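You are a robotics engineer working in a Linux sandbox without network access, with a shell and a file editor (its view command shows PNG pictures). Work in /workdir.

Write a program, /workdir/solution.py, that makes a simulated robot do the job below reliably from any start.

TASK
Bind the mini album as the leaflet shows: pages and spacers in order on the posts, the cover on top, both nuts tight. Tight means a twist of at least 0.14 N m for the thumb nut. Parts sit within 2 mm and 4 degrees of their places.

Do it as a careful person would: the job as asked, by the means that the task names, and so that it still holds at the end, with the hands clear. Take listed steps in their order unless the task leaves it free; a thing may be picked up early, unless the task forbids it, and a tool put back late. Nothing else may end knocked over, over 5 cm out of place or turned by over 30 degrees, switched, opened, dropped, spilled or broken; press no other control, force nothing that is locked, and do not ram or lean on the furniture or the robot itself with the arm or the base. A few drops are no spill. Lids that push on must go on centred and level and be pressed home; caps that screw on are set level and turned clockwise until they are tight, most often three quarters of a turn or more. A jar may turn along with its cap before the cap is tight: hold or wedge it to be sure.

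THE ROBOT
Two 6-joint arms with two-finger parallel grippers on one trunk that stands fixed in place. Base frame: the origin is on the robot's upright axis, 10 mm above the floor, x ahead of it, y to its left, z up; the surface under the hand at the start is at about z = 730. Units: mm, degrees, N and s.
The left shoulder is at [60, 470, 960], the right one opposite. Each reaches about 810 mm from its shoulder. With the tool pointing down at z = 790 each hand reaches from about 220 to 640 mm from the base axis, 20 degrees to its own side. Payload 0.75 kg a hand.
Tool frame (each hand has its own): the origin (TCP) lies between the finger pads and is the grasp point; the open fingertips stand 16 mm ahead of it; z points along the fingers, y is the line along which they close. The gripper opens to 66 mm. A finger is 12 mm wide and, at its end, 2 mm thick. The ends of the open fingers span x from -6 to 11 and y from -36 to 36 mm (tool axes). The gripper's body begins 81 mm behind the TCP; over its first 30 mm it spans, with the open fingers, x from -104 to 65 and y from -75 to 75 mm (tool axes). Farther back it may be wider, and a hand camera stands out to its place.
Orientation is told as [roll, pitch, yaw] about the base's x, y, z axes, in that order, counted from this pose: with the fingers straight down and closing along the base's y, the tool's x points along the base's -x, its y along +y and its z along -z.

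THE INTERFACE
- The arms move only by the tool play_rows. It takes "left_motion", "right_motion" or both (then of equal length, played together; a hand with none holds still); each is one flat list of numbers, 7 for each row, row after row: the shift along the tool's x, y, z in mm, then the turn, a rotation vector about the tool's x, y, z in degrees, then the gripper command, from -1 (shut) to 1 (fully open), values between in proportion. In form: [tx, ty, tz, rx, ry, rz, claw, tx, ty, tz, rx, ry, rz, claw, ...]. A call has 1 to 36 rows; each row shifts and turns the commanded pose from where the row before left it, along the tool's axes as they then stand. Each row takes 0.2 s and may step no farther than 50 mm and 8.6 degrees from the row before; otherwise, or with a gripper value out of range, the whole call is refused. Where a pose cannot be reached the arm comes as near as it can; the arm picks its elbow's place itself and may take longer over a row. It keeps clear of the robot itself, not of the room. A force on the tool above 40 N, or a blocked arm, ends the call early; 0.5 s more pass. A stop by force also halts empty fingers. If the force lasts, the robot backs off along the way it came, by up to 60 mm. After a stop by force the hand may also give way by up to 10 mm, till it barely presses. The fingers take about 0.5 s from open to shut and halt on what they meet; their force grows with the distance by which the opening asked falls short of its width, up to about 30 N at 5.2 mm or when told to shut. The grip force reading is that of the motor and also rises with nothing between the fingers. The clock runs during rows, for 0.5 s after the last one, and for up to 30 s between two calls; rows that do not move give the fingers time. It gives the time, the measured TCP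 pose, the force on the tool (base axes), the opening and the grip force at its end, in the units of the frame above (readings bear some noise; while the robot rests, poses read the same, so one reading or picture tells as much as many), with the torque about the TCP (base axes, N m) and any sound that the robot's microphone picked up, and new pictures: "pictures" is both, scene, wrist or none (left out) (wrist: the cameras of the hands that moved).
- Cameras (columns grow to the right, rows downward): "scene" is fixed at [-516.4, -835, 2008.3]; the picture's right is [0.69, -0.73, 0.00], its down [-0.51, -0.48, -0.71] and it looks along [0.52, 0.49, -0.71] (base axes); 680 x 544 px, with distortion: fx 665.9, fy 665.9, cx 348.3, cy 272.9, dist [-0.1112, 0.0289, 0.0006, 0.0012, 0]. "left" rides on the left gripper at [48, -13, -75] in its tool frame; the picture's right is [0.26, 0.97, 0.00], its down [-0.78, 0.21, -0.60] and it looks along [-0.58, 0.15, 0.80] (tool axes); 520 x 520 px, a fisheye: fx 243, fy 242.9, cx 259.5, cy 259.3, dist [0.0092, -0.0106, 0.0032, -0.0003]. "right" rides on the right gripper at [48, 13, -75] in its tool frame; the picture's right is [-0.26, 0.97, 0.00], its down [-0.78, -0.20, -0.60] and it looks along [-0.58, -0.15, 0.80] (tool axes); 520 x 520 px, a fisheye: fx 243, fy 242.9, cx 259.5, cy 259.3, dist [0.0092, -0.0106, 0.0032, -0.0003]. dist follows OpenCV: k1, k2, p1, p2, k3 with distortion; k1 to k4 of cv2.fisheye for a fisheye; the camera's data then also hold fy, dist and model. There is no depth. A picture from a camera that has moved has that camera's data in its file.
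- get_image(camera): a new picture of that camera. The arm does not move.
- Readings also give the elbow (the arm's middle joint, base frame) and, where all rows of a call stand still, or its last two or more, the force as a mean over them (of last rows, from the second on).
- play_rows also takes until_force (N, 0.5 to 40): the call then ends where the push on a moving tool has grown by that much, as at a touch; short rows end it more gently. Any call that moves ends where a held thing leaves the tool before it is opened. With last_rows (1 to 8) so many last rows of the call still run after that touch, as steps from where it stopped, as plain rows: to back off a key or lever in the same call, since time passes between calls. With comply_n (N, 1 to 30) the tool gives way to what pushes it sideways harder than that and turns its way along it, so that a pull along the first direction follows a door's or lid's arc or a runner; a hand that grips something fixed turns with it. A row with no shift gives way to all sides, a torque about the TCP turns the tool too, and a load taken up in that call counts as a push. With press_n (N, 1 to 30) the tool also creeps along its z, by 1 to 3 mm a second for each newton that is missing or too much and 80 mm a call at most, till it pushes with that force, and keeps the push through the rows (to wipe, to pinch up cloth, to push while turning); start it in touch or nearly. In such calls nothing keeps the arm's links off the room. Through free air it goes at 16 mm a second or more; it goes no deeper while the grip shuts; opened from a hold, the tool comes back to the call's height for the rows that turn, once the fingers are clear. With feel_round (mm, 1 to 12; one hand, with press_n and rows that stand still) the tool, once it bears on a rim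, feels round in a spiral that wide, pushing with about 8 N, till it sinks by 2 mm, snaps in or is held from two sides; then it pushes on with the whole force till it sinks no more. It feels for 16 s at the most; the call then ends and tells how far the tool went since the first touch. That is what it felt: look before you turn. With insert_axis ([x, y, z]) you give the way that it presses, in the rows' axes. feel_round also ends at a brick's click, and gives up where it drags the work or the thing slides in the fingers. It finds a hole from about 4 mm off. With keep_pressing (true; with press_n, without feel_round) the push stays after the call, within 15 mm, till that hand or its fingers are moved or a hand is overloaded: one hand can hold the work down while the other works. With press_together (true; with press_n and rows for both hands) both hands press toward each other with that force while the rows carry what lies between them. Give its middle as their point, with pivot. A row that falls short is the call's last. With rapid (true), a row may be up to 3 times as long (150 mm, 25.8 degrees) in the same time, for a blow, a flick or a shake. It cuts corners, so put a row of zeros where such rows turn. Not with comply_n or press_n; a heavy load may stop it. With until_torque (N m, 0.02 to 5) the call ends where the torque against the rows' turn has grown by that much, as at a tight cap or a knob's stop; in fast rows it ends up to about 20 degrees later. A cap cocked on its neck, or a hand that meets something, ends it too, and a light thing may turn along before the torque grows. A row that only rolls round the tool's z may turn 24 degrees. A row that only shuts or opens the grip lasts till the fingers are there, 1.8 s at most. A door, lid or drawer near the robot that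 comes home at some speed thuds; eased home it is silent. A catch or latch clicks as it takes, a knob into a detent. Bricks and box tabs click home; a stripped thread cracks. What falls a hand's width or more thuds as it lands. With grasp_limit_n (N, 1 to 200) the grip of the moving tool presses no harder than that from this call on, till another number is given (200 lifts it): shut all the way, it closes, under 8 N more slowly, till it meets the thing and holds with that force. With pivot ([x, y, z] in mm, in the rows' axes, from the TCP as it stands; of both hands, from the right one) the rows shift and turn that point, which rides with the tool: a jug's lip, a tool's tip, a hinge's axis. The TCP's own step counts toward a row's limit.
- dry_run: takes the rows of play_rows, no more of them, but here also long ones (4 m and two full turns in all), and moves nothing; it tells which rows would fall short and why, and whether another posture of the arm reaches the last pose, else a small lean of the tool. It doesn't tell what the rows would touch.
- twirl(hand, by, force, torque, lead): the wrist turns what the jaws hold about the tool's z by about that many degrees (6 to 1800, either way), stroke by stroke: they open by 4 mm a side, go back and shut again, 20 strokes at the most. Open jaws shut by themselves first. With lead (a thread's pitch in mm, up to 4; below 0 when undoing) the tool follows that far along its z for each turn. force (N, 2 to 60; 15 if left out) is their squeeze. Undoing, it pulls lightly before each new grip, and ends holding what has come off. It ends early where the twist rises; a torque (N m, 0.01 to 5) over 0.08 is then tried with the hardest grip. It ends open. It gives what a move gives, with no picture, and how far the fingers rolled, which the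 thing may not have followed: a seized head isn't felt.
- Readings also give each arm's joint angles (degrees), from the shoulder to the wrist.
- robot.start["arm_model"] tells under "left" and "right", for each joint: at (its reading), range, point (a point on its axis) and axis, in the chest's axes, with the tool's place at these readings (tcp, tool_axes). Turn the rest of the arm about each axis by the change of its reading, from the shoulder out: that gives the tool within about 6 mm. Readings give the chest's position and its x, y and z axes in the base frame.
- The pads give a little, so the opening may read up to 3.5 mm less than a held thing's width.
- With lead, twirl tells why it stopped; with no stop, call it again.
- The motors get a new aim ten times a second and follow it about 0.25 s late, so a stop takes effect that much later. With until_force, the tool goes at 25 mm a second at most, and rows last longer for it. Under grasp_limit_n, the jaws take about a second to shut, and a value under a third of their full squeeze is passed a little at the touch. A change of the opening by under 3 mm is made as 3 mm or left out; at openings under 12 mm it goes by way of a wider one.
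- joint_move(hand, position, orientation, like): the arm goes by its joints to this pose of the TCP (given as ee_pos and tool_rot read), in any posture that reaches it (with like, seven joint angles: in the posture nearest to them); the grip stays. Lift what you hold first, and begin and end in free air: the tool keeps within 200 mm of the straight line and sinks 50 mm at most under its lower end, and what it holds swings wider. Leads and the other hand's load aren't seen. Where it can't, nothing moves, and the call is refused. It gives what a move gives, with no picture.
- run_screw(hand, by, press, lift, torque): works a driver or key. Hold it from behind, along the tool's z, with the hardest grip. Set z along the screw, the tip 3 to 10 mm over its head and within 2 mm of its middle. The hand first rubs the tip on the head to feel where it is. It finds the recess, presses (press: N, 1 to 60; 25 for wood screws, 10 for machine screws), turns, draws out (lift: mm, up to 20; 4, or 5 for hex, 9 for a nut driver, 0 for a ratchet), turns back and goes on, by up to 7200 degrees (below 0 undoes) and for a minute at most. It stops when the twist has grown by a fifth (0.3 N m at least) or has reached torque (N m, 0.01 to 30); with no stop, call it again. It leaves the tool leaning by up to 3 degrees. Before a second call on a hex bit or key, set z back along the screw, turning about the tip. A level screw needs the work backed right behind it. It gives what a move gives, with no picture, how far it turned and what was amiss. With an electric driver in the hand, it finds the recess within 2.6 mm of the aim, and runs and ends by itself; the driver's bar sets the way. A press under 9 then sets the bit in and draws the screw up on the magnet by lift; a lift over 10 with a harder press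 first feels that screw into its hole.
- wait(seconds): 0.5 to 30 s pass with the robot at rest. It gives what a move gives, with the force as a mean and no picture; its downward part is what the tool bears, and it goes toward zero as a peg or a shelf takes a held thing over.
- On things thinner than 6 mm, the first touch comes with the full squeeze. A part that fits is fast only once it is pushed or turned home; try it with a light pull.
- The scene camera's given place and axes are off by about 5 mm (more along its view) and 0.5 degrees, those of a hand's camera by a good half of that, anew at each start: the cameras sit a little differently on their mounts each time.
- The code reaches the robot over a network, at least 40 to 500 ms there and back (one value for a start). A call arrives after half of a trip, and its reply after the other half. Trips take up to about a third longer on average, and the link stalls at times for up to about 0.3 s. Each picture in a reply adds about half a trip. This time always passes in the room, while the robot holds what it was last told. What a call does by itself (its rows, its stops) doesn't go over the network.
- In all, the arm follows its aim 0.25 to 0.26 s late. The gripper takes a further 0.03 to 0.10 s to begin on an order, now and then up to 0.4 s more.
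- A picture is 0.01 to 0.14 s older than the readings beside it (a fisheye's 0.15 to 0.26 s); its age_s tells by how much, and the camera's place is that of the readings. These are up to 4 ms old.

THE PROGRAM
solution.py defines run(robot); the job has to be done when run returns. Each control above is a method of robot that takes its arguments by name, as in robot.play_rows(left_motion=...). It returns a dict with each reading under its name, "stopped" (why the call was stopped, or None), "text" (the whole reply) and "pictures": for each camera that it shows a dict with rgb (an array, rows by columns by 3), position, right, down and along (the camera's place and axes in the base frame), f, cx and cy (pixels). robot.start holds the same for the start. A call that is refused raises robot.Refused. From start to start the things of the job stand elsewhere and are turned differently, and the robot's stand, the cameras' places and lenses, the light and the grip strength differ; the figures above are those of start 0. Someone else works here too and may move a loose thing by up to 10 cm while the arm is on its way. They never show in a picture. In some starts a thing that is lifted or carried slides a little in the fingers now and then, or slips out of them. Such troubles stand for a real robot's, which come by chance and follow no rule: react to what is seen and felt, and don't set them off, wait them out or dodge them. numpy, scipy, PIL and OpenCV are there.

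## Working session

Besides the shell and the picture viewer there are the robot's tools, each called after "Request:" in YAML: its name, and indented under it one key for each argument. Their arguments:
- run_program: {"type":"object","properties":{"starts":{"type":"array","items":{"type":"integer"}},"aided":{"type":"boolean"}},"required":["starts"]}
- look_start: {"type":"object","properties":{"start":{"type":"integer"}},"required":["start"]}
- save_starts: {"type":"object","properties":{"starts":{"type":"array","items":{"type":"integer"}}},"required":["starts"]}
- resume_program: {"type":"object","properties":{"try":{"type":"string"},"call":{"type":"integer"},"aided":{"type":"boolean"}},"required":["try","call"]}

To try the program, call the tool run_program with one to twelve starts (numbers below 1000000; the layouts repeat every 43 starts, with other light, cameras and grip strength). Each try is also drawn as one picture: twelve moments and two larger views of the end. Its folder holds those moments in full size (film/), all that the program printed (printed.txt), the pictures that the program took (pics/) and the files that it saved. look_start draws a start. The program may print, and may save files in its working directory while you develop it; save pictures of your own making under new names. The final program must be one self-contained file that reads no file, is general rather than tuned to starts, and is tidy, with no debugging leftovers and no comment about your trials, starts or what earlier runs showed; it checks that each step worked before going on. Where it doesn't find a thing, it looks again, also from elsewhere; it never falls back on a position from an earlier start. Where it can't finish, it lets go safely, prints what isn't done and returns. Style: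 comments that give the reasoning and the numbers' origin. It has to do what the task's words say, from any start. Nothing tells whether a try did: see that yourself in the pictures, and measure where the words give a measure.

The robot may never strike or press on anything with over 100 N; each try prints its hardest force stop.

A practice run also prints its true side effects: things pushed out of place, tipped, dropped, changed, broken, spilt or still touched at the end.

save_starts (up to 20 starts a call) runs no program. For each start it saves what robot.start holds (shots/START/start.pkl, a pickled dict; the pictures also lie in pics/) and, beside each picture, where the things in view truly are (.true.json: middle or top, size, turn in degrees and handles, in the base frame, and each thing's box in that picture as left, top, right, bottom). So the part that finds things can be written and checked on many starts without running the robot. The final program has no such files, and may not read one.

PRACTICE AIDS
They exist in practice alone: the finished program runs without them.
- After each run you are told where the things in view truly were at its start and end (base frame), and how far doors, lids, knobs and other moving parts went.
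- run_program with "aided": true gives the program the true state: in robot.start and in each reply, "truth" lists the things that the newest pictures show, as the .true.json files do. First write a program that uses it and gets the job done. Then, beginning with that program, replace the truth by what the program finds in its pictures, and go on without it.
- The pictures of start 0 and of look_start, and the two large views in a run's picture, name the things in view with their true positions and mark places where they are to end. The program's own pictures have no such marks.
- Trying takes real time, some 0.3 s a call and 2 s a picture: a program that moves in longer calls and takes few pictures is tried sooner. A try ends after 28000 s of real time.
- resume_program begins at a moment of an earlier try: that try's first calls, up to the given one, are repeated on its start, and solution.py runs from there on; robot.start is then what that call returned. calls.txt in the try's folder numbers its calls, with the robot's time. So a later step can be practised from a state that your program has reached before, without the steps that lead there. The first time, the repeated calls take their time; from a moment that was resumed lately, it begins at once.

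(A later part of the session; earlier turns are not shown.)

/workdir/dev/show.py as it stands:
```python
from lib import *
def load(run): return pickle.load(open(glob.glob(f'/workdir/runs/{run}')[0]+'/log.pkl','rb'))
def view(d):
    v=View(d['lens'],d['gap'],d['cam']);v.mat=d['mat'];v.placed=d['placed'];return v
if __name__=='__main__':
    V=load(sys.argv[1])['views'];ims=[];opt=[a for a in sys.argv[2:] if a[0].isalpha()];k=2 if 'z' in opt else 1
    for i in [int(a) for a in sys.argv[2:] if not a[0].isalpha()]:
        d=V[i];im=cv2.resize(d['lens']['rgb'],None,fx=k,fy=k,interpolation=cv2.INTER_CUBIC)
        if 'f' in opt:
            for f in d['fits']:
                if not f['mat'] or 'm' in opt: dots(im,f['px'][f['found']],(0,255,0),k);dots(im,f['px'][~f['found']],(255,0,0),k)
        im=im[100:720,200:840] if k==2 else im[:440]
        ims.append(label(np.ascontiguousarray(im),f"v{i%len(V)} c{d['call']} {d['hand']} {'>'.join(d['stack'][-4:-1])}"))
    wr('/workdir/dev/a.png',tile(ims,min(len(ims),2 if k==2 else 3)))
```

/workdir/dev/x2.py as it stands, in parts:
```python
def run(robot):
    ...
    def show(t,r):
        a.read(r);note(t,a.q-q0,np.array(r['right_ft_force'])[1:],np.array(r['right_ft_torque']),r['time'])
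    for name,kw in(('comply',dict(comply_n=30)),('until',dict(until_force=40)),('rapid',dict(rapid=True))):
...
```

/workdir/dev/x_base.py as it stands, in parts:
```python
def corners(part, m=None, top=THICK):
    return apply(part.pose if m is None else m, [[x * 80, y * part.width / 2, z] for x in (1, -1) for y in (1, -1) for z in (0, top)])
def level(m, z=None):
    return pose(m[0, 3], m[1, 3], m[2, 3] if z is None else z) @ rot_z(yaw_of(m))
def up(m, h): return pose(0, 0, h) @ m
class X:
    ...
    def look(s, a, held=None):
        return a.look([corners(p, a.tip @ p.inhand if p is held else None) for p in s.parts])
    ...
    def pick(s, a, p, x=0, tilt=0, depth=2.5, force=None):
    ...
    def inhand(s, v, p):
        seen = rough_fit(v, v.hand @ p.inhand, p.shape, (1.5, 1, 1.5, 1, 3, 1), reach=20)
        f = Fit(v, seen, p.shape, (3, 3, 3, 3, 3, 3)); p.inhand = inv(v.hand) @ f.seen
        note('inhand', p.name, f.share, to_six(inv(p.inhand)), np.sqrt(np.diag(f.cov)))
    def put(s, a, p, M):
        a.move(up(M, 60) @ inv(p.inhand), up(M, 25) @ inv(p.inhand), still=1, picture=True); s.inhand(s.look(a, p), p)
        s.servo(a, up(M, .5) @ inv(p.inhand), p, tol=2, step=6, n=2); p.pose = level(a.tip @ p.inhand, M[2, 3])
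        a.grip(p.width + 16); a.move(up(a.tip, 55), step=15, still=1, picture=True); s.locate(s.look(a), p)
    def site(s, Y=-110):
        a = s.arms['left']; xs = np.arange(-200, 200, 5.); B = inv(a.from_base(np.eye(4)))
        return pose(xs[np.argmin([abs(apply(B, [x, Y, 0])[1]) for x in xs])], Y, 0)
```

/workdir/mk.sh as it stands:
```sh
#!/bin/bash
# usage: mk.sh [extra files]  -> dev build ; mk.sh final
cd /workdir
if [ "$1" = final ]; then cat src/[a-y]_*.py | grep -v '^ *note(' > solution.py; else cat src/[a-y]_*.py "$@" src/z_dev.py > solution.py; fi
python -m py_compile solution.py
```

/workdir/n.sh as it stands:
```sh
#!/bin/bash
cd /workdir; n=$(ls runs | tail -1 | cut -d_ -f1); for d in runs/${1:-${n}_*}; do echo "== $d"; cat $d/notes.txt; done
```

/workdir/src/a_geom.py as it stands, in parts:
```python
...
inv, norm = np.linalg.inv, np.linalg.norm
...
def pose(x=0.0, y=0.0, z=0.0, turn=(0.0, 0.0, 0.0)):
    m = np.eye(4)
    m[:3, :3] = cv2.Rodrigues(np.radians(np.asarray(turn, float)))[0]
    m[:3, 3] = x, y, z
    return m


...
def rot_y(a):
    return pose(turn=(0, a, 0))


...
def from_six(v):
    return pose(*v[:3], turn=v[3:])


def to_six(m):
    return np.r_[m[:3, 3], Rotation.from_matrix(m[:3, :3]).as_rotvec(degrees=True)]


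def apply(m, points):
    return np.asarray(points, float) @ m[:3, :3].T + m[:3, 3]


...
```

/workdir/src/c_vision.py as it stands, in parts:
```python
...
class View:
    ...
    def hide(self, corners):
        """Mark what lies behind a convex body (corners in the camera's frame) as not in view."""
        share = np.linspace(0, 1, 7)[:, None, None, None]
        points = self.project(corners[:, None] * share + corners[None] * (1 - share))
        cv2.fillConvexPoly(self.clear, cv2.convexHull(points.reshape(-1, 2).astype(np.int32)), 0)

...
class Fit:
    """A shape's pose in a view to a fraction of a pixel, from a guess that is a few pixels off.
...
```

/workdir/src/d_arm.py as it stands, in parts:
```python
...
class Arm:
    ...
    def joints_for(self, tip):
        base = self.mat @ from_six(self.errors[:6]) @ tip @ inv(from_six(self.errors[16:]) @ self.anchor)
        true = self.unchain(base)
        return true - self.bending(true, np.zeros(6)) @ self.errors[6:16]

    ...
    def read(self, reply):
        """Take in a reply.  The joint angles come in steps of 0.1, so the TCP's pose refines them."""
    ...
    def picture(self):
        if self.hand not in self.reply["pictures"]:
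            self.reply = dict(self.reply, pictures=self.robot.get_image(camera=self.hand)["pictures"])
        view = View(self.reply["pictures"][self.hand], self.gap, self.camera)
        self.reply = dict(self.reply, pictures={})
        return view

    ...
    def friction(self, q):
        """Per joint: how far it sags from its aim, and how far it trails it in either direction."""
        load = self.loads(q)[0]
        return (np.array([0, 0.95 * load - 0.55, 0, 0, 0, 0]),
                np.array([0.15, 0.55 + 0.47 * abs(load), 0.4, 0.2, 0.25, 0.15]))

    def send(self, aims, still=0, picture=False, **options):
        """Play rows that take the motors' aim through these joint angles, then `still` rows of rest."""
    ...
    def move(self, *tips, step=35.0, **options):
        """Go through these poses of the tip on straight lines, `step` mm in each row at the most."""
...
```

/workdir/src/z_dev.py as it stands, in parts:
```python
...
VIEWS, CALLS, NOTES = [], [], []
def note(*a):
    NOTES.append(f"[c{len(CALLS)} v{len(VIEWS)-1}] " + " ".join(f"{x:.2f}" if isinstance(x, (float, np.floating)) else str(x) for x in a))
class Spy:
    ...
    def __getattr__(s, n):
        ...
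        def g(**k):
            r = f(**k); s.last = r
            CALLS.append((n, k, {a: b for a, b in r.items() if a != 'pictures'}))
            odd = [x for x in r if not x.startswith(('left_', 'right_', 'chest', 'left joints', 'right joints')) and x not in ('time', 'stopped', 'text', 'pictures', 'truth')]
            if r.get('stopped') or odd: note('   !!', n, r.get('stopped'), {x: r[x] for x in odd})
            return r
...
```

```bash
cd /workdir && cat > dev/x1.py <<'E'
def run(robot):
    s = X(robot); a = s.arms['right']; w = s.arms['left']; b = s.back
    s.pick(a, b, tilt=15, depth=1.)
    s.put(a, b, s.site())
    p = s.parts[1]; s.pick(a, p)
    w.move(b.pose @ pose(-180, 0, 90) @ rot_y(-25), b.pose @ pose(-170, 10, 50) @ rot_y(-25), still=2, picture=True)
    v0 = s.look(w); f0 = Fit(v0, v0.mat @ b.pose, b.shape, (2, 2, .1, .05, .05, 2)); note('watch', f0.share, to_six(inv(v0.mat @ b.pose) @ f0.seen)); b0 = b.pose
    def track():
        v = w.picture(); v.hide(apply(v0.mat, corners(p, a.tip @ p.inhand)))
        f = Fit(v, f0.seen @ inv(b0) @ b.pose, b.shape, (2, 2, .01, .01, .01, 2)); b.pose = level(b0 @ inv(f0.seen) @ f.seen, 0); return to_six(inv(b0) @ b.pose)[[0, 1, 5]]
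    a.move(up(b.pose, 70) @ inv(p.inhand), up(b.pose, 45) @ inv(p.inhand), still=1, picture=True); s.inhand(s.look(a, p), p)
    def rel(): return to_six(inv(b.pose @ pose(0, 18, 0)) @ a.tip @ p.inhand @ pose(0, 18, 0))
    rng = np.random.default_rng(0); bias = np.zeros(6)
    def aim(z, d, off=np.zeros(6)):
        q = a.joints_for(b.pose @ pose(0, 0, z) @ from_six(bias + off) @ inv(p.inhand)); sag, band = a.friction(q)
        dq = a.joints_for(b.pose @ pose(0, 0, z + d) @ from_six(bias + off) @ inv(p.inhand)) - q
        return q - sag + band * np.sign(dq) * [0, 1, 0, 0, 0, 0], band * [1, 0, 1, 1, 1, 1]
    for i in range(24):
        off = np.r_[rng.normal(0, .7 * (i > 11), 2), 0, 0, 0, 0]
        top, band = aim(38, 1, off); z = 34 if i < 4 else 28
        a.send([aim(32, 1, off)[0], top, top] + [aim(38 - k * .6, -1, off)[0] + band * (1.3 - k * .2) * (-1) ** k for k in range(7)] + [aim(y, -1, off)[0] for y in np.linspace(34, z, 3)], still=1, picture=True)
        s.inhand(s.look(a, p), p); NOTES.pop(); r0 = rel(); t = track(); r = rel()
        note('peck', off[:2], r0, 'back', t, 'now', r[[0, 1, 5]], a.reply['right_ft_force'][2])
        if i < 4: bias -= .6 * (r - [0, 0, 34, 0, 0, 0])
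        elif r[2] > 29.8: bias -= .4 * (r - off) * [1, 1, 0, 0, 0, 1]
E
./mk.sh dev/x_base.py dev/x1.py
```

```text
(no output)
```

Request:
run_program:
  starts: [2,3]
  aided: true

```text
start 2: the program ran to its end; ended at 149 s after 80 calls; force stops 0; side effects: al blue is still touched; picture: runs/013_start2/film.png
truly, at the start (base frame, mm): album back cover middle [484.0, -11.0, 771.0], turned -93.0 degrees; album page middle [521.0, -218.0, 759.0], turned -93.0 degrees; spacer strip middle [373.0, 199.0, 757.0], turned -93.0 degrees; album page middle [450.0, 195.0, 759.0], turned -93.0 degrees; spacer strip middle [354.0, -211.0, 757.0], turned -93.0 degrees; album page middle [540.0, 191.0, 757.0], turned -93.0 degrees; album front cover middle [434.0, -214.0, 757.0], turned -93.0 degrees; thumb nut middle [273.0, -202.0, 755.0], turned 172.0 degrees; thumb nut middle [323.0, 217.0, 755.0], turned -27.0 degrees; album project board middle [424.0, -9.0, 747.0], turned -93.0 degrees
truly, at the end (base frame, mm): album back cover middle [315.0, 7.0, 763.0], turned -93.0 degrees; album page middle [312.0, 6.0, 781.0], turned -92.0 degrees; spacer strip middle [373.0, 199.0, 757.0], turned -93.0 degrees; album page middle [450.0, 195.0, 759.0], turned -93.0 degrees; spacer strip middle [354.0, -211.0, 757.0], turned -93.0 degrees; album page middle [540.0, 191.0, 757.0], turned -93.0 degrees; album front cover middle [434.0, -214.0, 757.0], turned -93.0 degrees; thumb nut middle [273.0, -202.0, 755.0], turned 172.0 degrees; thumb nut middle [323.0, 217.0, 755.0], turned -27.0 degrees; album project board middle [424.0, -9.0, 747.0], turned -93.0 degrees; album leaflet middle [761.0, -91.0, 872.0], turned -98.0 degrees

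start 3: the program ran to its end; ended at 131 s after 77 calls; force stops 0; side effects: al blue is still touched; picture: runs/013_start3/film.png
truly, at the start (base frame, mm): album back cover middle [454.0, 17.0, 773.0], turned -98.0 degrees; album page middle [471.0, -193.0, 761.0], turned -98.0 degrees; spacer strip middle [363.0, 236.0, 759.0], turned -98.0 degrees; album page middle [439.0, 226.0, 761.0], turned -98.0 degrees; spacer strip middle [306.0, -170.0, 759.0], turned -98.0 degrees; album page middle [528.0, 213.0, 759.0], turned -98.0 degrees; album front cover middle [386.0, -181.0, 759.0], turned -98.0 degrees; thumb nut middle [261.0, -69.0, 756.0], turned -134.0 degrees; thumb nut middle [527.0, -195.0, 756.0], turned -22.0 degrees; album project board middle [394.0, 25.0, 749.0], turned -98.0 degrees; tree layer middle [456.0, -579.0, 799.0], turned -98.0 degrees; battery light bar middle [410.0, -573.0, 757.0], turned -98.0 degrees
truly, at the end (base frame, mm): album back cover middle [289.0, 9.0, 772.0], turned -95.0 degrees; album page middle [273.0, -12.0, 793.0], turned -97.0 degrees; spacer strip middle [363.0, 236.0, 759.0], turned -98.0 degrees; album page middle [439.0, 226.0, 761.0], turned -98.0 degrees; spacer strip middle [307.0, -170.0, 759.0], turned -98.0 degrees; album page middle [528.0, 213.0, 759.0], turned -98.0 degrees; album front cover middle [386.0, -181.0, 759.0], turned -98.0 degrees; thumb nut middle [527.0, -194.0, 756.0], turned -22.0 degrees; album project board middle [394.0, 25.0, 749.0], turned -98.0 degrees
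```

```bash
cd /workdir && ./n.sh | grep -v servo
```

```text
== runs/013_start2
[c3 v0] mat 0.92 [432.63  -0.95 744.18   0.14   1.2  -89.13]
[c5 v1] mat 0.92 [422.36  -8.53 748.03  -0.66   0.83 -93.15]
[c7 v2] locate back cover 0.94 [-0.01  0.01  0.08  0.    0.01 -0.06] mat 0.79
[c12 v7] locate back cover 0.95 [ 0.09 -0.06  0.13  0.   -0.02 -0.01] mat 0.66
[c16 v11] grip 48.60 26.90 [  -4.14   58.45   10.69  -23.79    0.09 -178.4 ]
[c16 v11] inhand back cover 0.91 [  -5.22    0.15    2.11  -23.58    0.02 -178.43] [0.8  0.07 0.41 0.45 0.16 0.04]
[c17 v12] inhand back cover 0.80 [  -3.91    0.03    2.63  -23.23   -0.3  -178.45] [0.88 0.07 0.42 0.55 0.17 0.05]
[c17 v12] lifted 48.60 [ 1.51 56.41 61.7   0.11 -0.34  0.15]
[c18 v13] inhand back cover 0.92 [  -5.18    0.12    2.14  -23.01   -0.1  -178.48] [0.78 0.07 0.41 0.45 0.16 0.04]
[c21 v15] locate back cover 0.95 [-1.   -0.01  0.01  0.   -0.01 -0.12] mat 0.71
[c22 v16] locate blue page 0.97 [ 0.07  0.04 -0.03 -0.01 -0.04 -0.03] mat 0.62
[c25 v19] locate blue page 0.92 [ 0.12  0.09 -0.01 -0.03 -0.07  0.06] mat 0.49
[c29 v23] grip 48.80 27.10 [ 204.29  111.37    6.2     0.46   -0.09 -179.53]
[c29 v23] inhand blue page 0.89 [  -0.61    0.06   -3.65    0.49    0.09 -179.66] [0.05 0.02 0.08 0.15 0.05 0.02]
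[c30 v24] inhand blue page 0.86 [  -0.62    0.13   -3.6     0.7     1.19 -179.7 ] [0.05 0.02 0.08 0.17 0.06 0.03]
[c30 v24] lifted 48.80 [203.82 112.12  70.43  -1.09   0.21   0.04]
[c31 v25] watch 0.91 [-0.16  0.09  0.01 -0.   -0.01  0.1 ]
[c32 v26] inhand blue page 0.84 [  -0.62    0.06   -3.73    0.58   -0.   -179.67] [0.04 0.02 0.08 0.15 0.05 0.02]
[c34 v27]    !! get_image None {'taken': ''}
[c34 v28] peck [0. 0.] [-1.3   0.78 32.89  0.34 -0.28 -0.27] back [0.01 0.07 0.16] now [-1.26  0.72 -0.43] 2.40
[c36 v29]    !! get_image None {'taken': ''}
[c36 v30] peck [0. 0.] [-0.3   1.33 37.45  0.15  0.13  0.2 ] back [-0.03  0.02  0.12] now [-0.27  1.38  0.23] 3.70
[c38 v31]    !! get_image None {'taken': ''}
[c38 v32] peck [0. 0.] [ 0.76 -0.72 34.59  0.04 -0.08  0.07] back [-0.01  0.06  0.13] now [ 0.73 -0.75  0.07] 2.30
[c40 v33]    !! get_image None {'taken': ''}
[c40 v34] peck [0. 0.] [-0.28 -0.44 32.5  -0.05 -0.12  0.07] back [-0.01  0.17  0.25] now [-0.23 -0.56 -0.05] 3.00
[c42 v35]    !! get_image None {'taken': ''}
[c42 v36] peck [0. 0.] [ 0.93  0.74 29.91 -0.06 -0.16 -0.04] back [-0.06  0.07  0.17] now [0.95 0.85 0.04] 3.10
[c44 v37]    !! get_image None {'taken': ''}
[c44 v38] peck [0. 0.] [-0.88  0.66 30.97  0.29  0.37  0.11] back [-0.05  0.07  0.14] now [-0.89  0.66  0.14] 3.70
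[c46 v39]    !! get_image None {'taken': ''}
[c46 v40] peck [0. 0.] [ 0.87 -0.66 29.78  0.03  0.03  0.15] back [-0.04  0.12  0.24] now [ 0.88 -0.72  0.05] 3.20
[c48 v41]    !! get_image None {'taken': ''}
[c48 v42] peck [0. 0.] [-0.01 -0.07 30.45 -0.11 -0.02  0.09] back [-0.03  0.07  0.2 ] now [-0.02 -0.02  0.13] 2.60
[c50 v43]    !! get_image None {'taken': ''}
[c50 v44] peck [0. 0.] [-0.75  0.52 30.45  0.06  0.2   0.23] back [ 0.21 -0.05  0.07] now [-1.04  0.63  0.36] 3.70
[c52 v45]    !! get_image None {'taken': ''}
[c52 v46] peck [0. 0.] [ 2.24 -1.83 30.66 -0.02 -0.14 -0.06] back [-0.02  0.14  0.21] now [ 2.51 -2.03 -0.2 ] 4.00
[c54 v47]    !! get_image None {'taken': ''}
[c54 v48] peck [0. 0.] [-1.24 -0.16 30.4   0.   -0.06  0.06] back [-0.43  0.08 -0.  ] now [-0.9  -0.1   0.28] 3.30
[c56 v49]    !! get_image None {'taken': ''}
[c56 v50] peck [0. 0.] [ 0.53 -0.11 28.51 -0.14 -0.08 -0.3 ] back [-0.4  -0.   -0.07] now [ 0.49 -0.03 -0.23] 2.70
[c58 v51]    !! get_image None {'taken': ''}
[c58 v52] peck [0.63 0.07] [ 0.96  0.72 29.88  0.05  0.01 -0.29] back [0.12 0.12 0.08] now [ 0.49  0.6  -0.44] 3.10
[c60 v53]    !! get_image None {'taken': ''}
[c60 v54] peck [-0.52 -0.65] [-0.93 -0.32 30.29  0.11  0.14  0.29] back [0.06 0.07 0.01] now [-0.88 -0.27  0.37] 2.70
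[c62 v55]    !! get_image None {'taken': ''}
[c62 v56] peck [-0.32  0.15] [ 0.33  0.86 29.87 -0.11 -0.02  0.18] back [-0.12 -0.22  0.02] now [0.51 1.14 0.17] 4.10
[c64 v57]    !! get_image None {'taken': ''}
[c64 v58] peck [-0.71 -0.15] [-0.65 -0.68 30.34  0.1   0.06 -0.17] back [-0.15 -0.2   0.08] now [-0.6  -0.69 -0.23] 3.30
[c66 v59]    !! get_image None {'taken': ''}
[c66 v60] peck [-0.11  0.38] [-1.69  0.56 30.5   0.06 -0.01 -0.15] back [-0.29 -0.17  0.06] now [-1.56  0.53 -0.14] 3.60
[c68 v61]    !! get_image None {'taken': ''}
[c68 v62] peck [0.15 0.25] [ 0.48 -0.55 30.74  0.11  0.04 -0.11] back [-0.28 -0.12  0.12] now [ 0.49 -0.6  -0.17] 3.70
[c70 v63]    !! get_image None {'taken': ''}
[c70 v64] peck [-0.46 -0.09] [-1.45  1.79 31.28  0.28  0.56  0.21] back [-0.3  -0.11  0.11] now [-1.44  1.77  0.22] 3.30
[c72 v65]    !! get_image None {'taken': ''}
[c72 v66] peck [0.55 1.05] [ 0.53  0.09 29.28 -0.06  0.04  0.29] back [-0.34 -0.28 -0.  ] now [0.54 0.26 0.4 ] 2.50
[c74 v67]    !! get_image None {'taken': ''}
[c74 v68] peck [-0.88  1.06] [-1.86  0.63 30.88  0.21  0.4  -0.07] back [-0.12 -0.2   0.04] now [-2.07  0.56 -0.11] 3.90
[c76 v69]    !! get_image None {'taken': ''}
[c76 v70] peck [0.94 0.55] [ 0.2   0.43 31.46  0.23  0.4   0.3 ] back [-0.08 -0.1   0.14] now [0.19 0.33 0.2 ] 2.80
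[c78 v71]    !! get_image None {'taken': ''}
[c78 v72] peck [ 0.19 -0.22] [ 1.06 -0.38 29.69  0.02  0.02  0.2 ] back [-0.11 -0.18  0.07] now [ 1.08 -0.3   0.27] 3.90
[c80 v73]    !! get_image None {'taken': ''}
[c80 v74] peck [1.02 1.37] [ 1.38  0.29 30.13  0.14  0.28  0.22] back [-0.11 -0.19  0.06] now [1.37 0.29 0.24] 2.50
[c80 v74] cpu 8.33
== runs/013_start3
[c3 v0] mat 0.96 [ 391.3    21.49  746.77    3.03   -1.18 -103.68]
[c5 v1] mat 0.91 [402.03   8.08 735.47  -2.52  -3.19 -98.22]
[c7 v2] locate back cover 0.94 [-0.02  0.02  0.05  0.   -0.04 -0.04] mat 0.74
[c10 v5] locate back cover 0.92 [ 0.18 -0.1   0.11  0.01 -0.04 -0.03] mat 0.66
[c14 v9] grip 48.60 32.90 [ -4.58  59.81  10.53  23.9   -0.1  178.23]
[c14 v9] inhand back cover 0.92 [ -4.63   0.13   2.24  24.01  -0.09 178.33] [0.07 0.06 0.17 0.42 0.07 0.03]
[c15 v10] inhand back cover 0.85 [ -4.61   0.17   2.13  23.49   1.17 178.33] [0.08 0.06 0.19 0.47 0.08 0.04]
[c15 v10] lifted 48.60 [ 4.95 61.92 63.3   0.73 -0.42 -0.47]
[c16 v11] inhand back cover 0.93 [ -4.6    0.09   2.24  23.81   0.24 178.38] [0.07 0.06 0.17 0.42 0.07 0.03]
[c20 v14] locate back cover 0.67 [ 0.55 -0.73  0.1   0.01  0.03 -0.39] mat 0.65
[c21 v15] locate blue page 0.96 [ 0.09 -0.04  0.06  0.02  0.01 -0.05] mat 0.58
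[c24 v18] locate blue page 0.86 [-0.02 -0.02 -0.01  0.01 -0.02  0.05] mat 0.51
[c26 v20] grip 48.60 32.80 [ 203.01  107.69    1.26    0.04   -0.68 -179.91]
[c26 v20] inhand blue page 0.86 [  -2.02   -0.01   -6.92   -0.02   -1.09 -179.97] [0.04 0.02 0.07 0.15 0.05 0.02]
[c27 v21] inhand blue page 0.80 [  -1.95   -0.03   -6.76    0.02   -1.06 -179.98] [0.04 0.02 0.08 0.18 0.06 0.02]
[c27 v21] lifted 48.60 [204.35 107.42  67.47  -0.41   0.14  -0.02]
[c28 v22] watch 0.60 [-0.92 -1.02  0.   -0.   -0.   -0.88]
[c29 v23] inhand blue page 0.82 [  -2.     -0.01   -6.86   -0.05   -0.9  -179.96] [0.04 0.02 0.07 0.15 0.05 0.02]
[c31 v24]    !! get_image None {'taken': ''}
[c31 v25] peck [0. 0.] [ 0.36  2.75 34.02  0.36 -0.23  0.29] back [ 0.68 -0.55 -0.62] now [-0.55  3.3   0.91] 2.60
[c33 v26]    !! get_image None {'taken': ''}
[c33 v27] peck [0. 0.] [-0.09 -1.35 35.62 -0.26 -0.21 -0.75] back [ 1.23 -1.43 -0.76] now [-0.7  -0.49 -0.61] 2.10
[c35 v28]    !! get_image None {'taken': ''}
[c35 v29] peck [0. 0.] [-0.36 -0.94 34.85  0.16  0.34 -0.14] back [ 3.2  -1.31 -0.27] now [-2.18 -1.06 -0.63] 2.30
[c37 v30]    !! get_image None {'taken': ''}
[c37 v31] peck [0. 0.] [ 0.67 -0.67 34.5   0.04  0.01  0.25] back [ 4.08 -1.45 -0.09] now [-0.17 -0.54  0.07] 3.80
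[c39 v32]    !! get_image None {'taken': ''}
[c39 v33] peck [0. 0.] [ 0.87 -0.6  31.24  0.31  1.14  0.07] back [ 4.59 -1.39 -0.68] now [ 0.19 -0.66  0.66] 5.00
[c41 v34]    !! get_image None {'taken': ''}
[c41 v35] peck [0. 0.] [ 0.17 -0.8  30.86 -0.02  1.49 -0.09] back [ 4.36 -0.96 -0.62] now [ 0.43 -1.22 -0.15] 4.90
[c43 v36]    !! get_image None {'taken': ''}
[c43 v37] peck [0. 0.] [ 0.03  0.33 31.1   0.24  1.22  0.02] back [ 5.69 -1.05 -1.  ] now [-1.42  0.4   0.4 ] 5.20
[c45 v38]    !! get_image None {'taken': ''}
[c45 v39] peck [0. 0.] [ 1.84 -0.45 29.87 -0.11  2.19 -0.11] back [ 5.94 -1.11 -0.82] now [ 1.64 -0.4  -0.3 ] 5.30
[c47 v40]    !! get_image None {'taken': ''}
[c47 v41] peck [0. 0.] [-0.92  0.85 31.35  0.17  1.06 -0.03] back [ 6.05 -1.11 -1.16] now [-1.14  0.85  0.3 ] 5.00
[c49 v42]    !! get_image None {'taken': ''}
[c49 v43] peck [0. 0.] [ 0.96  0.3  30.29 -0.13  1.88 -0.17] back [ 5.45 -1.36 -1.42] now [1.46 0.57 0.1 ] 5.30
[c51 v44]    !! get_image None {'taken': ''}
[c51 v45] peck [0. 0.] [-0.56  0.13 31.07 -0.03  1.37 -0.18] back [ 4.84 -1.92 -1.68] now [-0.05  0.71  0.08] 6.10
[c53 v46]    !! get_image None {'taken': ''}
[c53 v47] peck [0. 0.] [ 1.96  0.39 29.33 -0.42  2.89 -0.26] back [ 4.18 -1.37 -1.06] now [ 2.83 -0.17 -0.88] 5.50
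[c55 v48]    !! get_image None {'taken': ''}
[c55 v49] peck [0.63 0.07] [ 0.65  0.76 31.49  0.37  1.07 -0.25] back [ 3.98 -0.83 -1.77] now [0.64 0.23 0.45] 5.20
[c57 v50]    !! get_image None {'taken': ''}
[c57 v51] peck [-0.52 -0.65] [-1.54 -0.64 31.51  0.41  1.13 -0.49] back [ 3.28 -0.59 -1.7 ] now [-0.81 -0.86 -0.56] 4.80
[c59 v52]    !! get_image None {'taken': ''}
[c59 v53] peck [-0.32  0.15] [ 0.02 -0.32 29.37 -0.09  2.88 -0.13] back [ 2.5  -0.43 -1.46] now [ 0.87 -0.46 -0.36] 4.90
[c61 v54]    !! get_image None {'taken': ''}
[c61 v55] peck [-0.71 -0.15] [ 0.1   0.42 30.47  0.26  2.24 -0.33] back [ 2.08 -0.05 -1.12] now [ 0.64  0.04 -0.68] 6.00
[c63 v56]    !! get_image None {'taken': ''}
[c63 v57] peck [-0.11  0.38] [-1.05  0.8  30.46  0.22  2.2   0.03] back [ 1.85  0.14 -1.2 ] now [-0.85  0.61  0.12] 4.20
[c65 v58]    !! get_image None {'taken': ''}
[c65 v59] peck [0.15 0.25] [ 1.88  0.66 26.23  0.41  5.98 -0.19] back [ 1.74  0.27 -1.06] now [ 2.03  0.53 -0.33] 3.30
[c66 v59]    !! play_rows None {'right hand out of reach, approached as far as the arm can': 'row 1 (row 1: joint 2 at its end (1 is at the shoulder); short by 26.0 mm and 4.0 degrees)'}
[c67 v60]    !! get_image None {'taken': ''}
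[c67 v61] peck [-0.46 -0.09] [ 2.04  0.49 26.27  0.55  6.02 -0.32] back [ 1.67  0.42 -0.98] now [ 2.14  0.35 -0.4 ] 1.20
[c68 v61]    !! play_rows None {'right hand out of reach, approached as far as the arm can': 'row 1 (row 1: joint 2 at its end (1 is at the shoulder); short by 8.0 mm and 3.0 degrees)'}
[c69 v62]    !! get_image None {'taken': ''}
[c69 v63] peck [0.55 1.05] [ 7.67 -0.28 28.94  0.43  4.5  -0.41] back [ 1.56  1.31 -0.51] now [ 7.93 -1.23 -0.88] -0.10
[c70 v63]    !! play_rows None {'right hand out of reach, approached as far as the arm can': 'row 1 (row 1: joint 2 at its end (1 is at the shoulder); short by 6.0 mm and 2.0 degrees)'}
[c71 v64]    !! get_image None {'taken': ''}
[c71 v65] peck [-0.88  1.06] [13.4  -2.79 32.78  0.17  2.66 -0.73] back [1.62 1.86 0.25] now [13.54 -3.51 -1.5 ] -1.50
[c72 v65]    !! play_rows None {'right hand out of reach, approached as far as the arm can': 'row 1 (row 1: joint 2 at its end (1 is at the shoulder); short by 6.0 mm and 1.0 degrees)'}
[c73 v66]    !! get_image None {'taken': ''}
[c73 v67] peck [0.94 0.55] [15.24 -4.89 33.74  0.12  2.   -1.25] back [1.98 2.17 0.33] now [14.89 -5.22 -1.33] -0.90
[c74 v67]    !! play_rows None {'right hand out of reach, approached as far as the arm can': 'row 1 (row 1: joint 2 at its end (1 is at the shoulder); short by 6.0 mm and 1.0 degrees)'}
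[c75 v68]    !! get_image None {'taken': ''}
[c75 v69] peck [ 0.19 -0.22] [13.96 -4.47 40.92 -0.1   1.76 -0.46] back [1.77 2.88 0.78] now [14.27 -5.29 -0.91] -0.10
[c76 v69]    !! play_rows None {'right hand out of reach, approached as far as the arm can': 'row 1 (row 1: joint 2 at its end (1 is at the shoulder); short by 3.0 mm and 1.0 degrees)'}
[c77 v70]    !! get_image None {'taken': ''}
[c77 v71] peck [1.02 1.37] [14.01 -4.36 42.17  0.29  1.58  0.03] back [1.45 3.59 1.85] now [14.56 -5.35 -1.05] 0.40
[c77 v71] cpu 8.28
```

```bash
cd /workdir && python dev/show.py '013*2' 15 25 49 50 z && python - <<'E'
f='dev/x1.py';s=open(f).read()
s=s.replace("z = 34 if i < 4 else 28","z = 34 if i < 4 else 22").replace("np.linspace(34, z, 3)","np.linspace(34, z, 6)").replace("a.send([aim(32, 1, off)[0], top, top]","a.send([aim(max(r[2], 20) + 1, 1, off)[0], aim(32, 1, off)[0], top, top]").replace("bias = np.zeros(6)","bias = np.zeros(6); r = rel()").replace("elif r[2] > 29.8","elif 1").replace(".4 * (r - off)",".25 * (r - off)")
open(f,'w').write(s)
f='src/z_dev.py';s=open(f).read()
s=s.replace("'pictures', 'truth')]","'pictures', 'truth', 'taken')]");open(f,'w').write(s)
E
./mk.sh dev/x_base.py dev/x1.py
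```

```text
(no output)
```

View /workdir/dev/a.png

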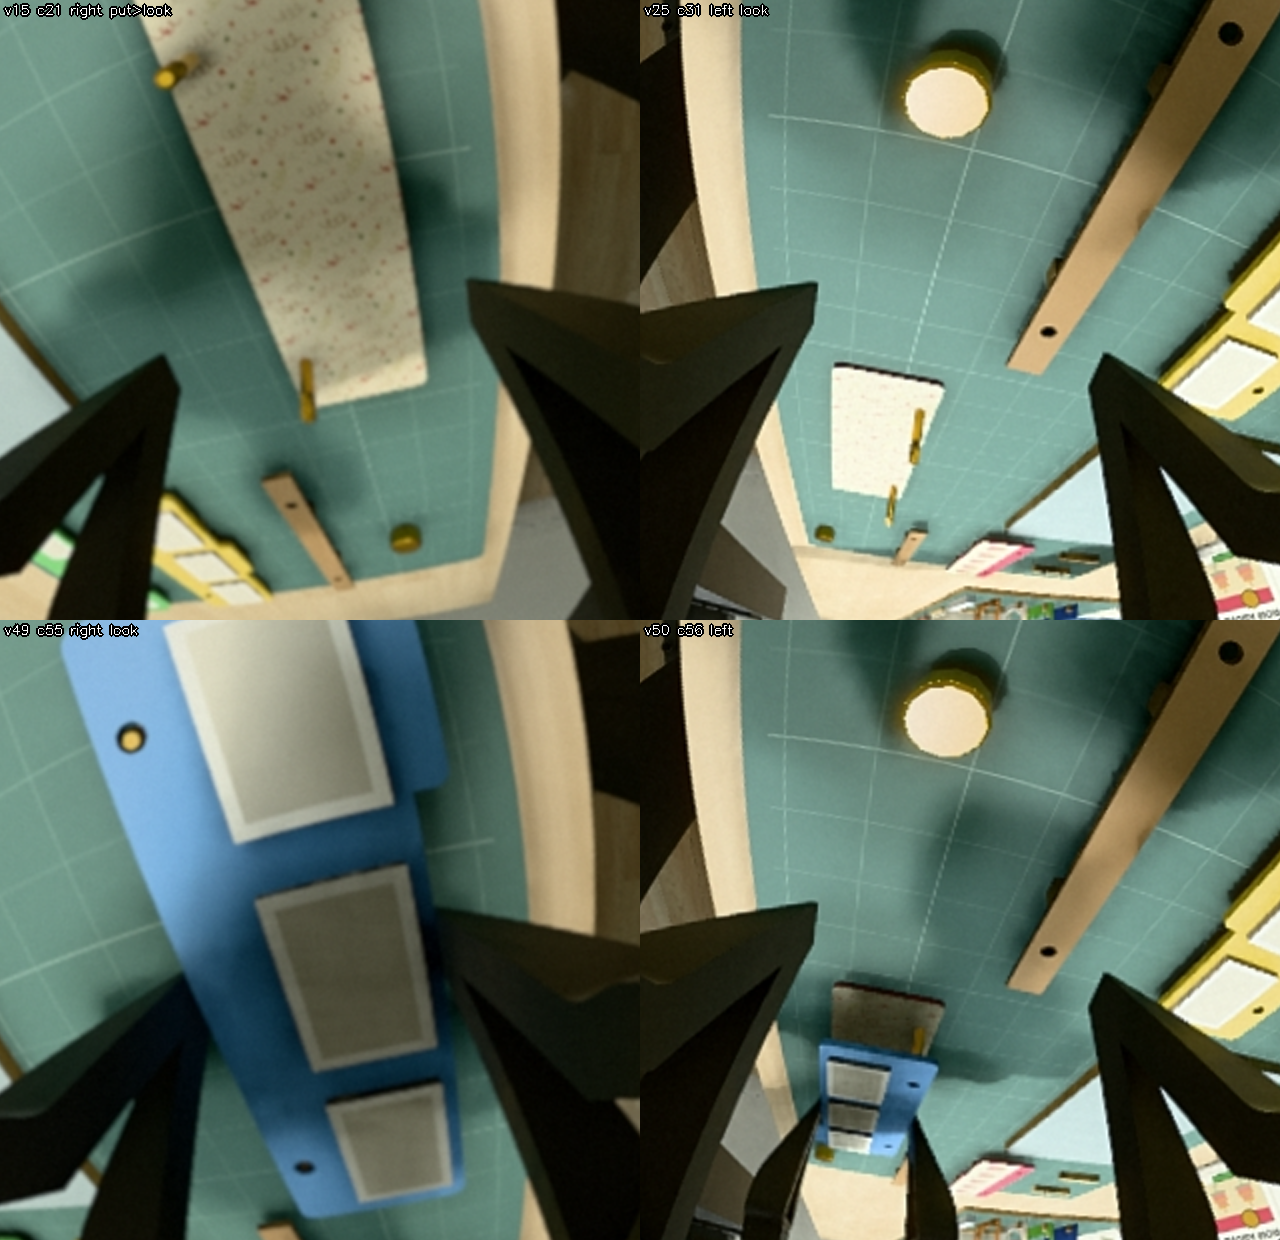

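Request:
run_program:
  starts: [2,14]
  aided: true

```text
start 2: the program ran to its end; ended at 168 s after 81 calls; force stops 0; side effects: al blue is still touched; picture: runs/014_start2/film.png
truly, at the start (base frame, mm): album back cover middle [484.0, -11.0, 771.0], turned -93.0 degrees; album page middle [521.0, -218.0, 759.0], turned -93.0 degrees; spacer strip middle [373.0, 199.0, 757.0], turned -93.0 degrees; album page middle [450.0, 195.0, 759.0], turned -93.0 degrees; spacer strip middle [354.0, -211.0, 757.0], turned -93.0 degrees; album page middle [540.0, 191.0, 757.0], turned -93.0 degrees; album front cover middle [434.0, -214.0, 757.0], turned -93.0 degrees; thumb nut middle [273.0, -202.0, 755.0], turned 172.0 degrees; thumb nut middle [323.0, 217.0, 755.0], turned -27.0 degrees; album project board middle [424.0, -9.0, 747.0], turned -93.0 degrees
truly, at the end (base frame, mm): album back cover middle [320.0, 18.0, 763.0], turned -94.0 degrees; album page middle [316.0, 18.0, 774.0], turned -94.0 degrees; spacer strip middle [373.0, 199.0, 757.0], turned -93.0 degrees; album page middle [450.0, 195.0, 759.0], turned -93.0 degrees; spacer strip middle [354.0, -211.0, 757.0], turned -93.0 degrees; album page middle [540.0, 191.0, 757.0], turned -93.0 degrees; album front cover middle [434.0, -214.0, 757.0], turned -93.0 degrees; thumb nut middle [273.0, -202.0, 755.0], turned 172.0 degrees; thumb nut middle [323.0, 217.0, 755.0], turned -27.0 degrees; album project board middle [424.0, -9.0, 747.0], turned -93.0 degrees; album leaflet middle [761.0, -91.0, 872.0], turned -98.0 degrees

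start 14: the program ran to its end; ended at 15 s after 6 calls; force stops 0; side effects: none; picture: runs/014_start14/film.png
truly, at the start (base frame, mm): album back cover middle [509.0, 50.0, 779.0], turned -93.0 degrees; album page middle [544.0, -157.0, 767.0], turned -93.0 degrees; spacer strip middle [401.0, 261.0, 765.0], turned -93.0 degrees; album page middle [477.0, 257.0, 767.0], turned -93.0 degrees; spacer strip middle [378.0, -148.0, 765.0], turned -93.0 degrees; album page middle [567.0, 252.0, 765.0], turned -93.0 degrees; album front cover middle [458.0, -152.0, 765.0], turned -93.0 degrees; thumb nut middle [655.0, 52.0, 753.0], turned 110.0 degrees; thumb nut middle [319.0, 225.0, 762.0], turned -143.0 degrees; album project board middle [449.0, 53.0, 755.0], turned -93.0 degrees
truly, at the end (base frame, mm): album back cover middle [509.0, 50.0, 779.0], turned -93.0 degrees; album page middle [544.0, -157.0, 767.0], turned -93.0 degrees; spacer strip middle [401.0, 261.0, 765.0], turned -93.0 degrees; album page middle [477.0, 257.0, 767.0], turned -93.0 degrees; spacer strip middle [378.0, -148.0, 765.0], turned -93.0 degrees; album page middle [567.0, 252.0, 765.0], turned -93.0 degrees; album front cover middle [458.0, -152.0, 765.0], turned -93.0 degrees; thumb nut middle [655.0, 52.0, 753.0], turned 110.0 degrees; thumb nut middle [319.0, 225.0, 762.0], turned -143.0 degrees; battery light bar middle [495.0, -535.0, 764.0], turned -93.0 degrees; tree layer middle [542.0, -538.0, 806.0], turned -93.0 degrees; scalloped mount middle [590.0, -540.0, 806.0], turned -93.0 degrees; grass layer middle [641.0, -543.0, 806.0], turned -93.0 degrees; album project board middle [449.0, 53.0, 755.0], turned -93.0 degrees; sky layer middle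 [686.0, -546.0, 806.0], turned -93.0 degrees
Traceback (most recent call last):
  File "solution.py", line 791, in run
    try: _run(Spy(robot))
         ~~~~^^^^^^^^^^^^
  File "solution.py", line 729, in run
    s.pick(a, b, tilt=15, depth=1.)
    ~~~~~~^^^^^^^^^^^^^^^^^^^^^^^^^
  File "solution.py", line 710, in pick
    a.move(up(p.pose @ g, 90), up(p.pose @ g, 55), still=1, picture=True); s.locate(s.look(a), p)
    ~~~~~~^^^^^^^^^^^^^^^^^^^^^^^^^^^^^^^^^^^^^^^^^^^^^^^^^^^^^^^^^^^^^^^
  File "solution.py", line 656, in move
    raise Trouble("a pose is out of reach")
<run_path>.Trouble: a pose is out of reach
```

```bash
cd /workdir && ./n.sh | grep -E 'peck|==|!!|grip|rror' | cut -d']' -f2-
```

```text
== runs/014_start14
== runs/014_start2
 grip 48.60 26.80 [ -3.29  60.42  10.8   24.54  -0.24 177.76]
 grip 48.80 26.50 [ 202.13  109.74    4.98   -0.21   -0.28 -179.95]
 peck [0. 0.] [ 3.15  1.02 33.01  0.06 -0.77 -0.29] back [-0.07 -0.26 -0.42] now [3.08 1.3  0.13] 1.80
 peck [0. 0.] [-0.17 -0.15 34.22  0.05 -0.11 -0.29] back [-0.08 -0.36 -0.49] now [-0.18 -0.05 -0.22] 1.80
 peck [0. 0.] [-2.72  0.6  35.4   0.37  0.36 -0.02] back [-0.01 -0.23 -0.38] now [-2.75  0.47 -0.13] 3.10
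 peck [0. 0.] [ 0.51  1.47 34.29  0.03 -0.14  0.16] back [-0.09 -0.4  -0.51] now [0.54 1.64 0.29] 2.00
 peck [0. 0.] [ 0.33 -0.69 26.37  0.13 -4.51 -0.2 ] back [-0.13 -0.12 -0.39] now [ 0.4  -0.96 -0.31] 5.80
 peck [0. 0.] [ 0.21 -0.16 23.81  0.49 -6.01  0.09] back [ 0.06 -0.21 -0.2 ] now [ 0.08 -0.08 -0.11] 5.40
 peck [0. 0.] [-0.36 -0.12 22.27 -0.21  0.13 -0.17] back [-1.41 -0.46 -0.2 ] now [ 1.1   0.13 -0.18] 2.60
 peck [0. 0.] [-3.05  0.73 30.6   0.13  0.17  0.1 ] back [-1.6  -0.15 -0.12] now [-2.83  0.43  0.03] 10.90
 peck [0. 0.] [ 2.27 -1.34 20.28 -0.41  0.17 -0.06] back [-1.04 -0.4  -0.39] now [ 1.63 -1.09  0.2 ] 3.00
 peck [0. 0.] [-0.36 -0.98 22.01 -0.42 -0.1   0.19] back [-1.68 -1.08 -0.61] now [ 0.21 -0.3   0.41] 3.20
 peck [0. 0.] [-3.44  1.3  30.57  0.25  0.12 -0.24] back [-2.77 -0.75 -0.67] now [-2.36  0.99 -0.17] 11.50
 peck [0. 0.] [ 0.21 -0.19 20.91 -0.24 -0.36 -0.07] back [-3.13 -1.29 -1.26] now [0.38 0.35 0.52] 3.40
 peck [0.63 0.07] [-1.05  0.77 21.66 -0.05  0.31 -0.  ] back [-4.56 -0.37 -0.86] now [ 0.53 -0.12 -0.41] 2.70
 peck [-0.52 -0.65] [-2.64  0.72 30.56  0.16  0.17 -0.14] back [-5.12 -0.47 -0.9 ] now [-2.1   0.82 -0.09] 11.70
 peck [-0.32  0.15] [-1.08 -0.6  30.29  0.19  0.17 -0.02] back [-6.25  0.22 -0.95] now [ 0.06 -1.26  0.02] 11.30
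 peck [-0.71 -0.15] [-3.4   1.31 30.61 -0.02  0.16  0.  ] back [-7.47  0.82 -0.96] now [-2.18  0.73  0.01] 11.00
 peck [-0.11  0.38] [ 0.41 -0.16 23.11 -0.13 -0.12  0.03] back [-7.38  0.85 -0.82] now [ 0.37 -0.19 -0.11] 4.00
 peck [0.15 0.25] [-0.73  1.47 30.43  0.18 -0.06  0.11] back [-8.29  0.87 -1.34] now [0.01 1.46 0.63] 8.80
 peck [-0.46 -0.09] [ 0.8  -0.52 22.42 -0.38 -0.27 -0.18] back [-8.04  0.46 -1.14] now [ 0.59 -0.12 -0.38] 3.10
 peck [0.55 1.05] [-0.64  0.23 30.1  -0.12  0.19  0.4 ] back [-9.03  0.39 -1.35] now [0.29 0.33 0.6 ] 11.90
 peck [-0.88  1.06] [-2.46  1.78 30.61 -0.03  0.21 -0.01] back [-9.82  1.04 -1.13] now [-1.58  1.16 -0.23] 10.80
 peck [0.94 0.55] [ 0.91 -0.45 23.33 -0.28  0.04  0.17] back [-9.88  0.86 -1.29] now [ 0.91 -0.27  0.33] 3.60
 peck [ 0.19 -0.22] [-0.06 -1.53 30.66 -0.4   0.12 -0.06] back [-10.56   1.52  -1.12] now [ 0.68 -2.17 -0.23] 11.60
 peck [1.02 1.37] [ 1.36  0.88 23.33 -0.39 -0.07  0.34] back [-10.85   1.43  -1.44] now [1.54 0.98 0.66] 3.40
```

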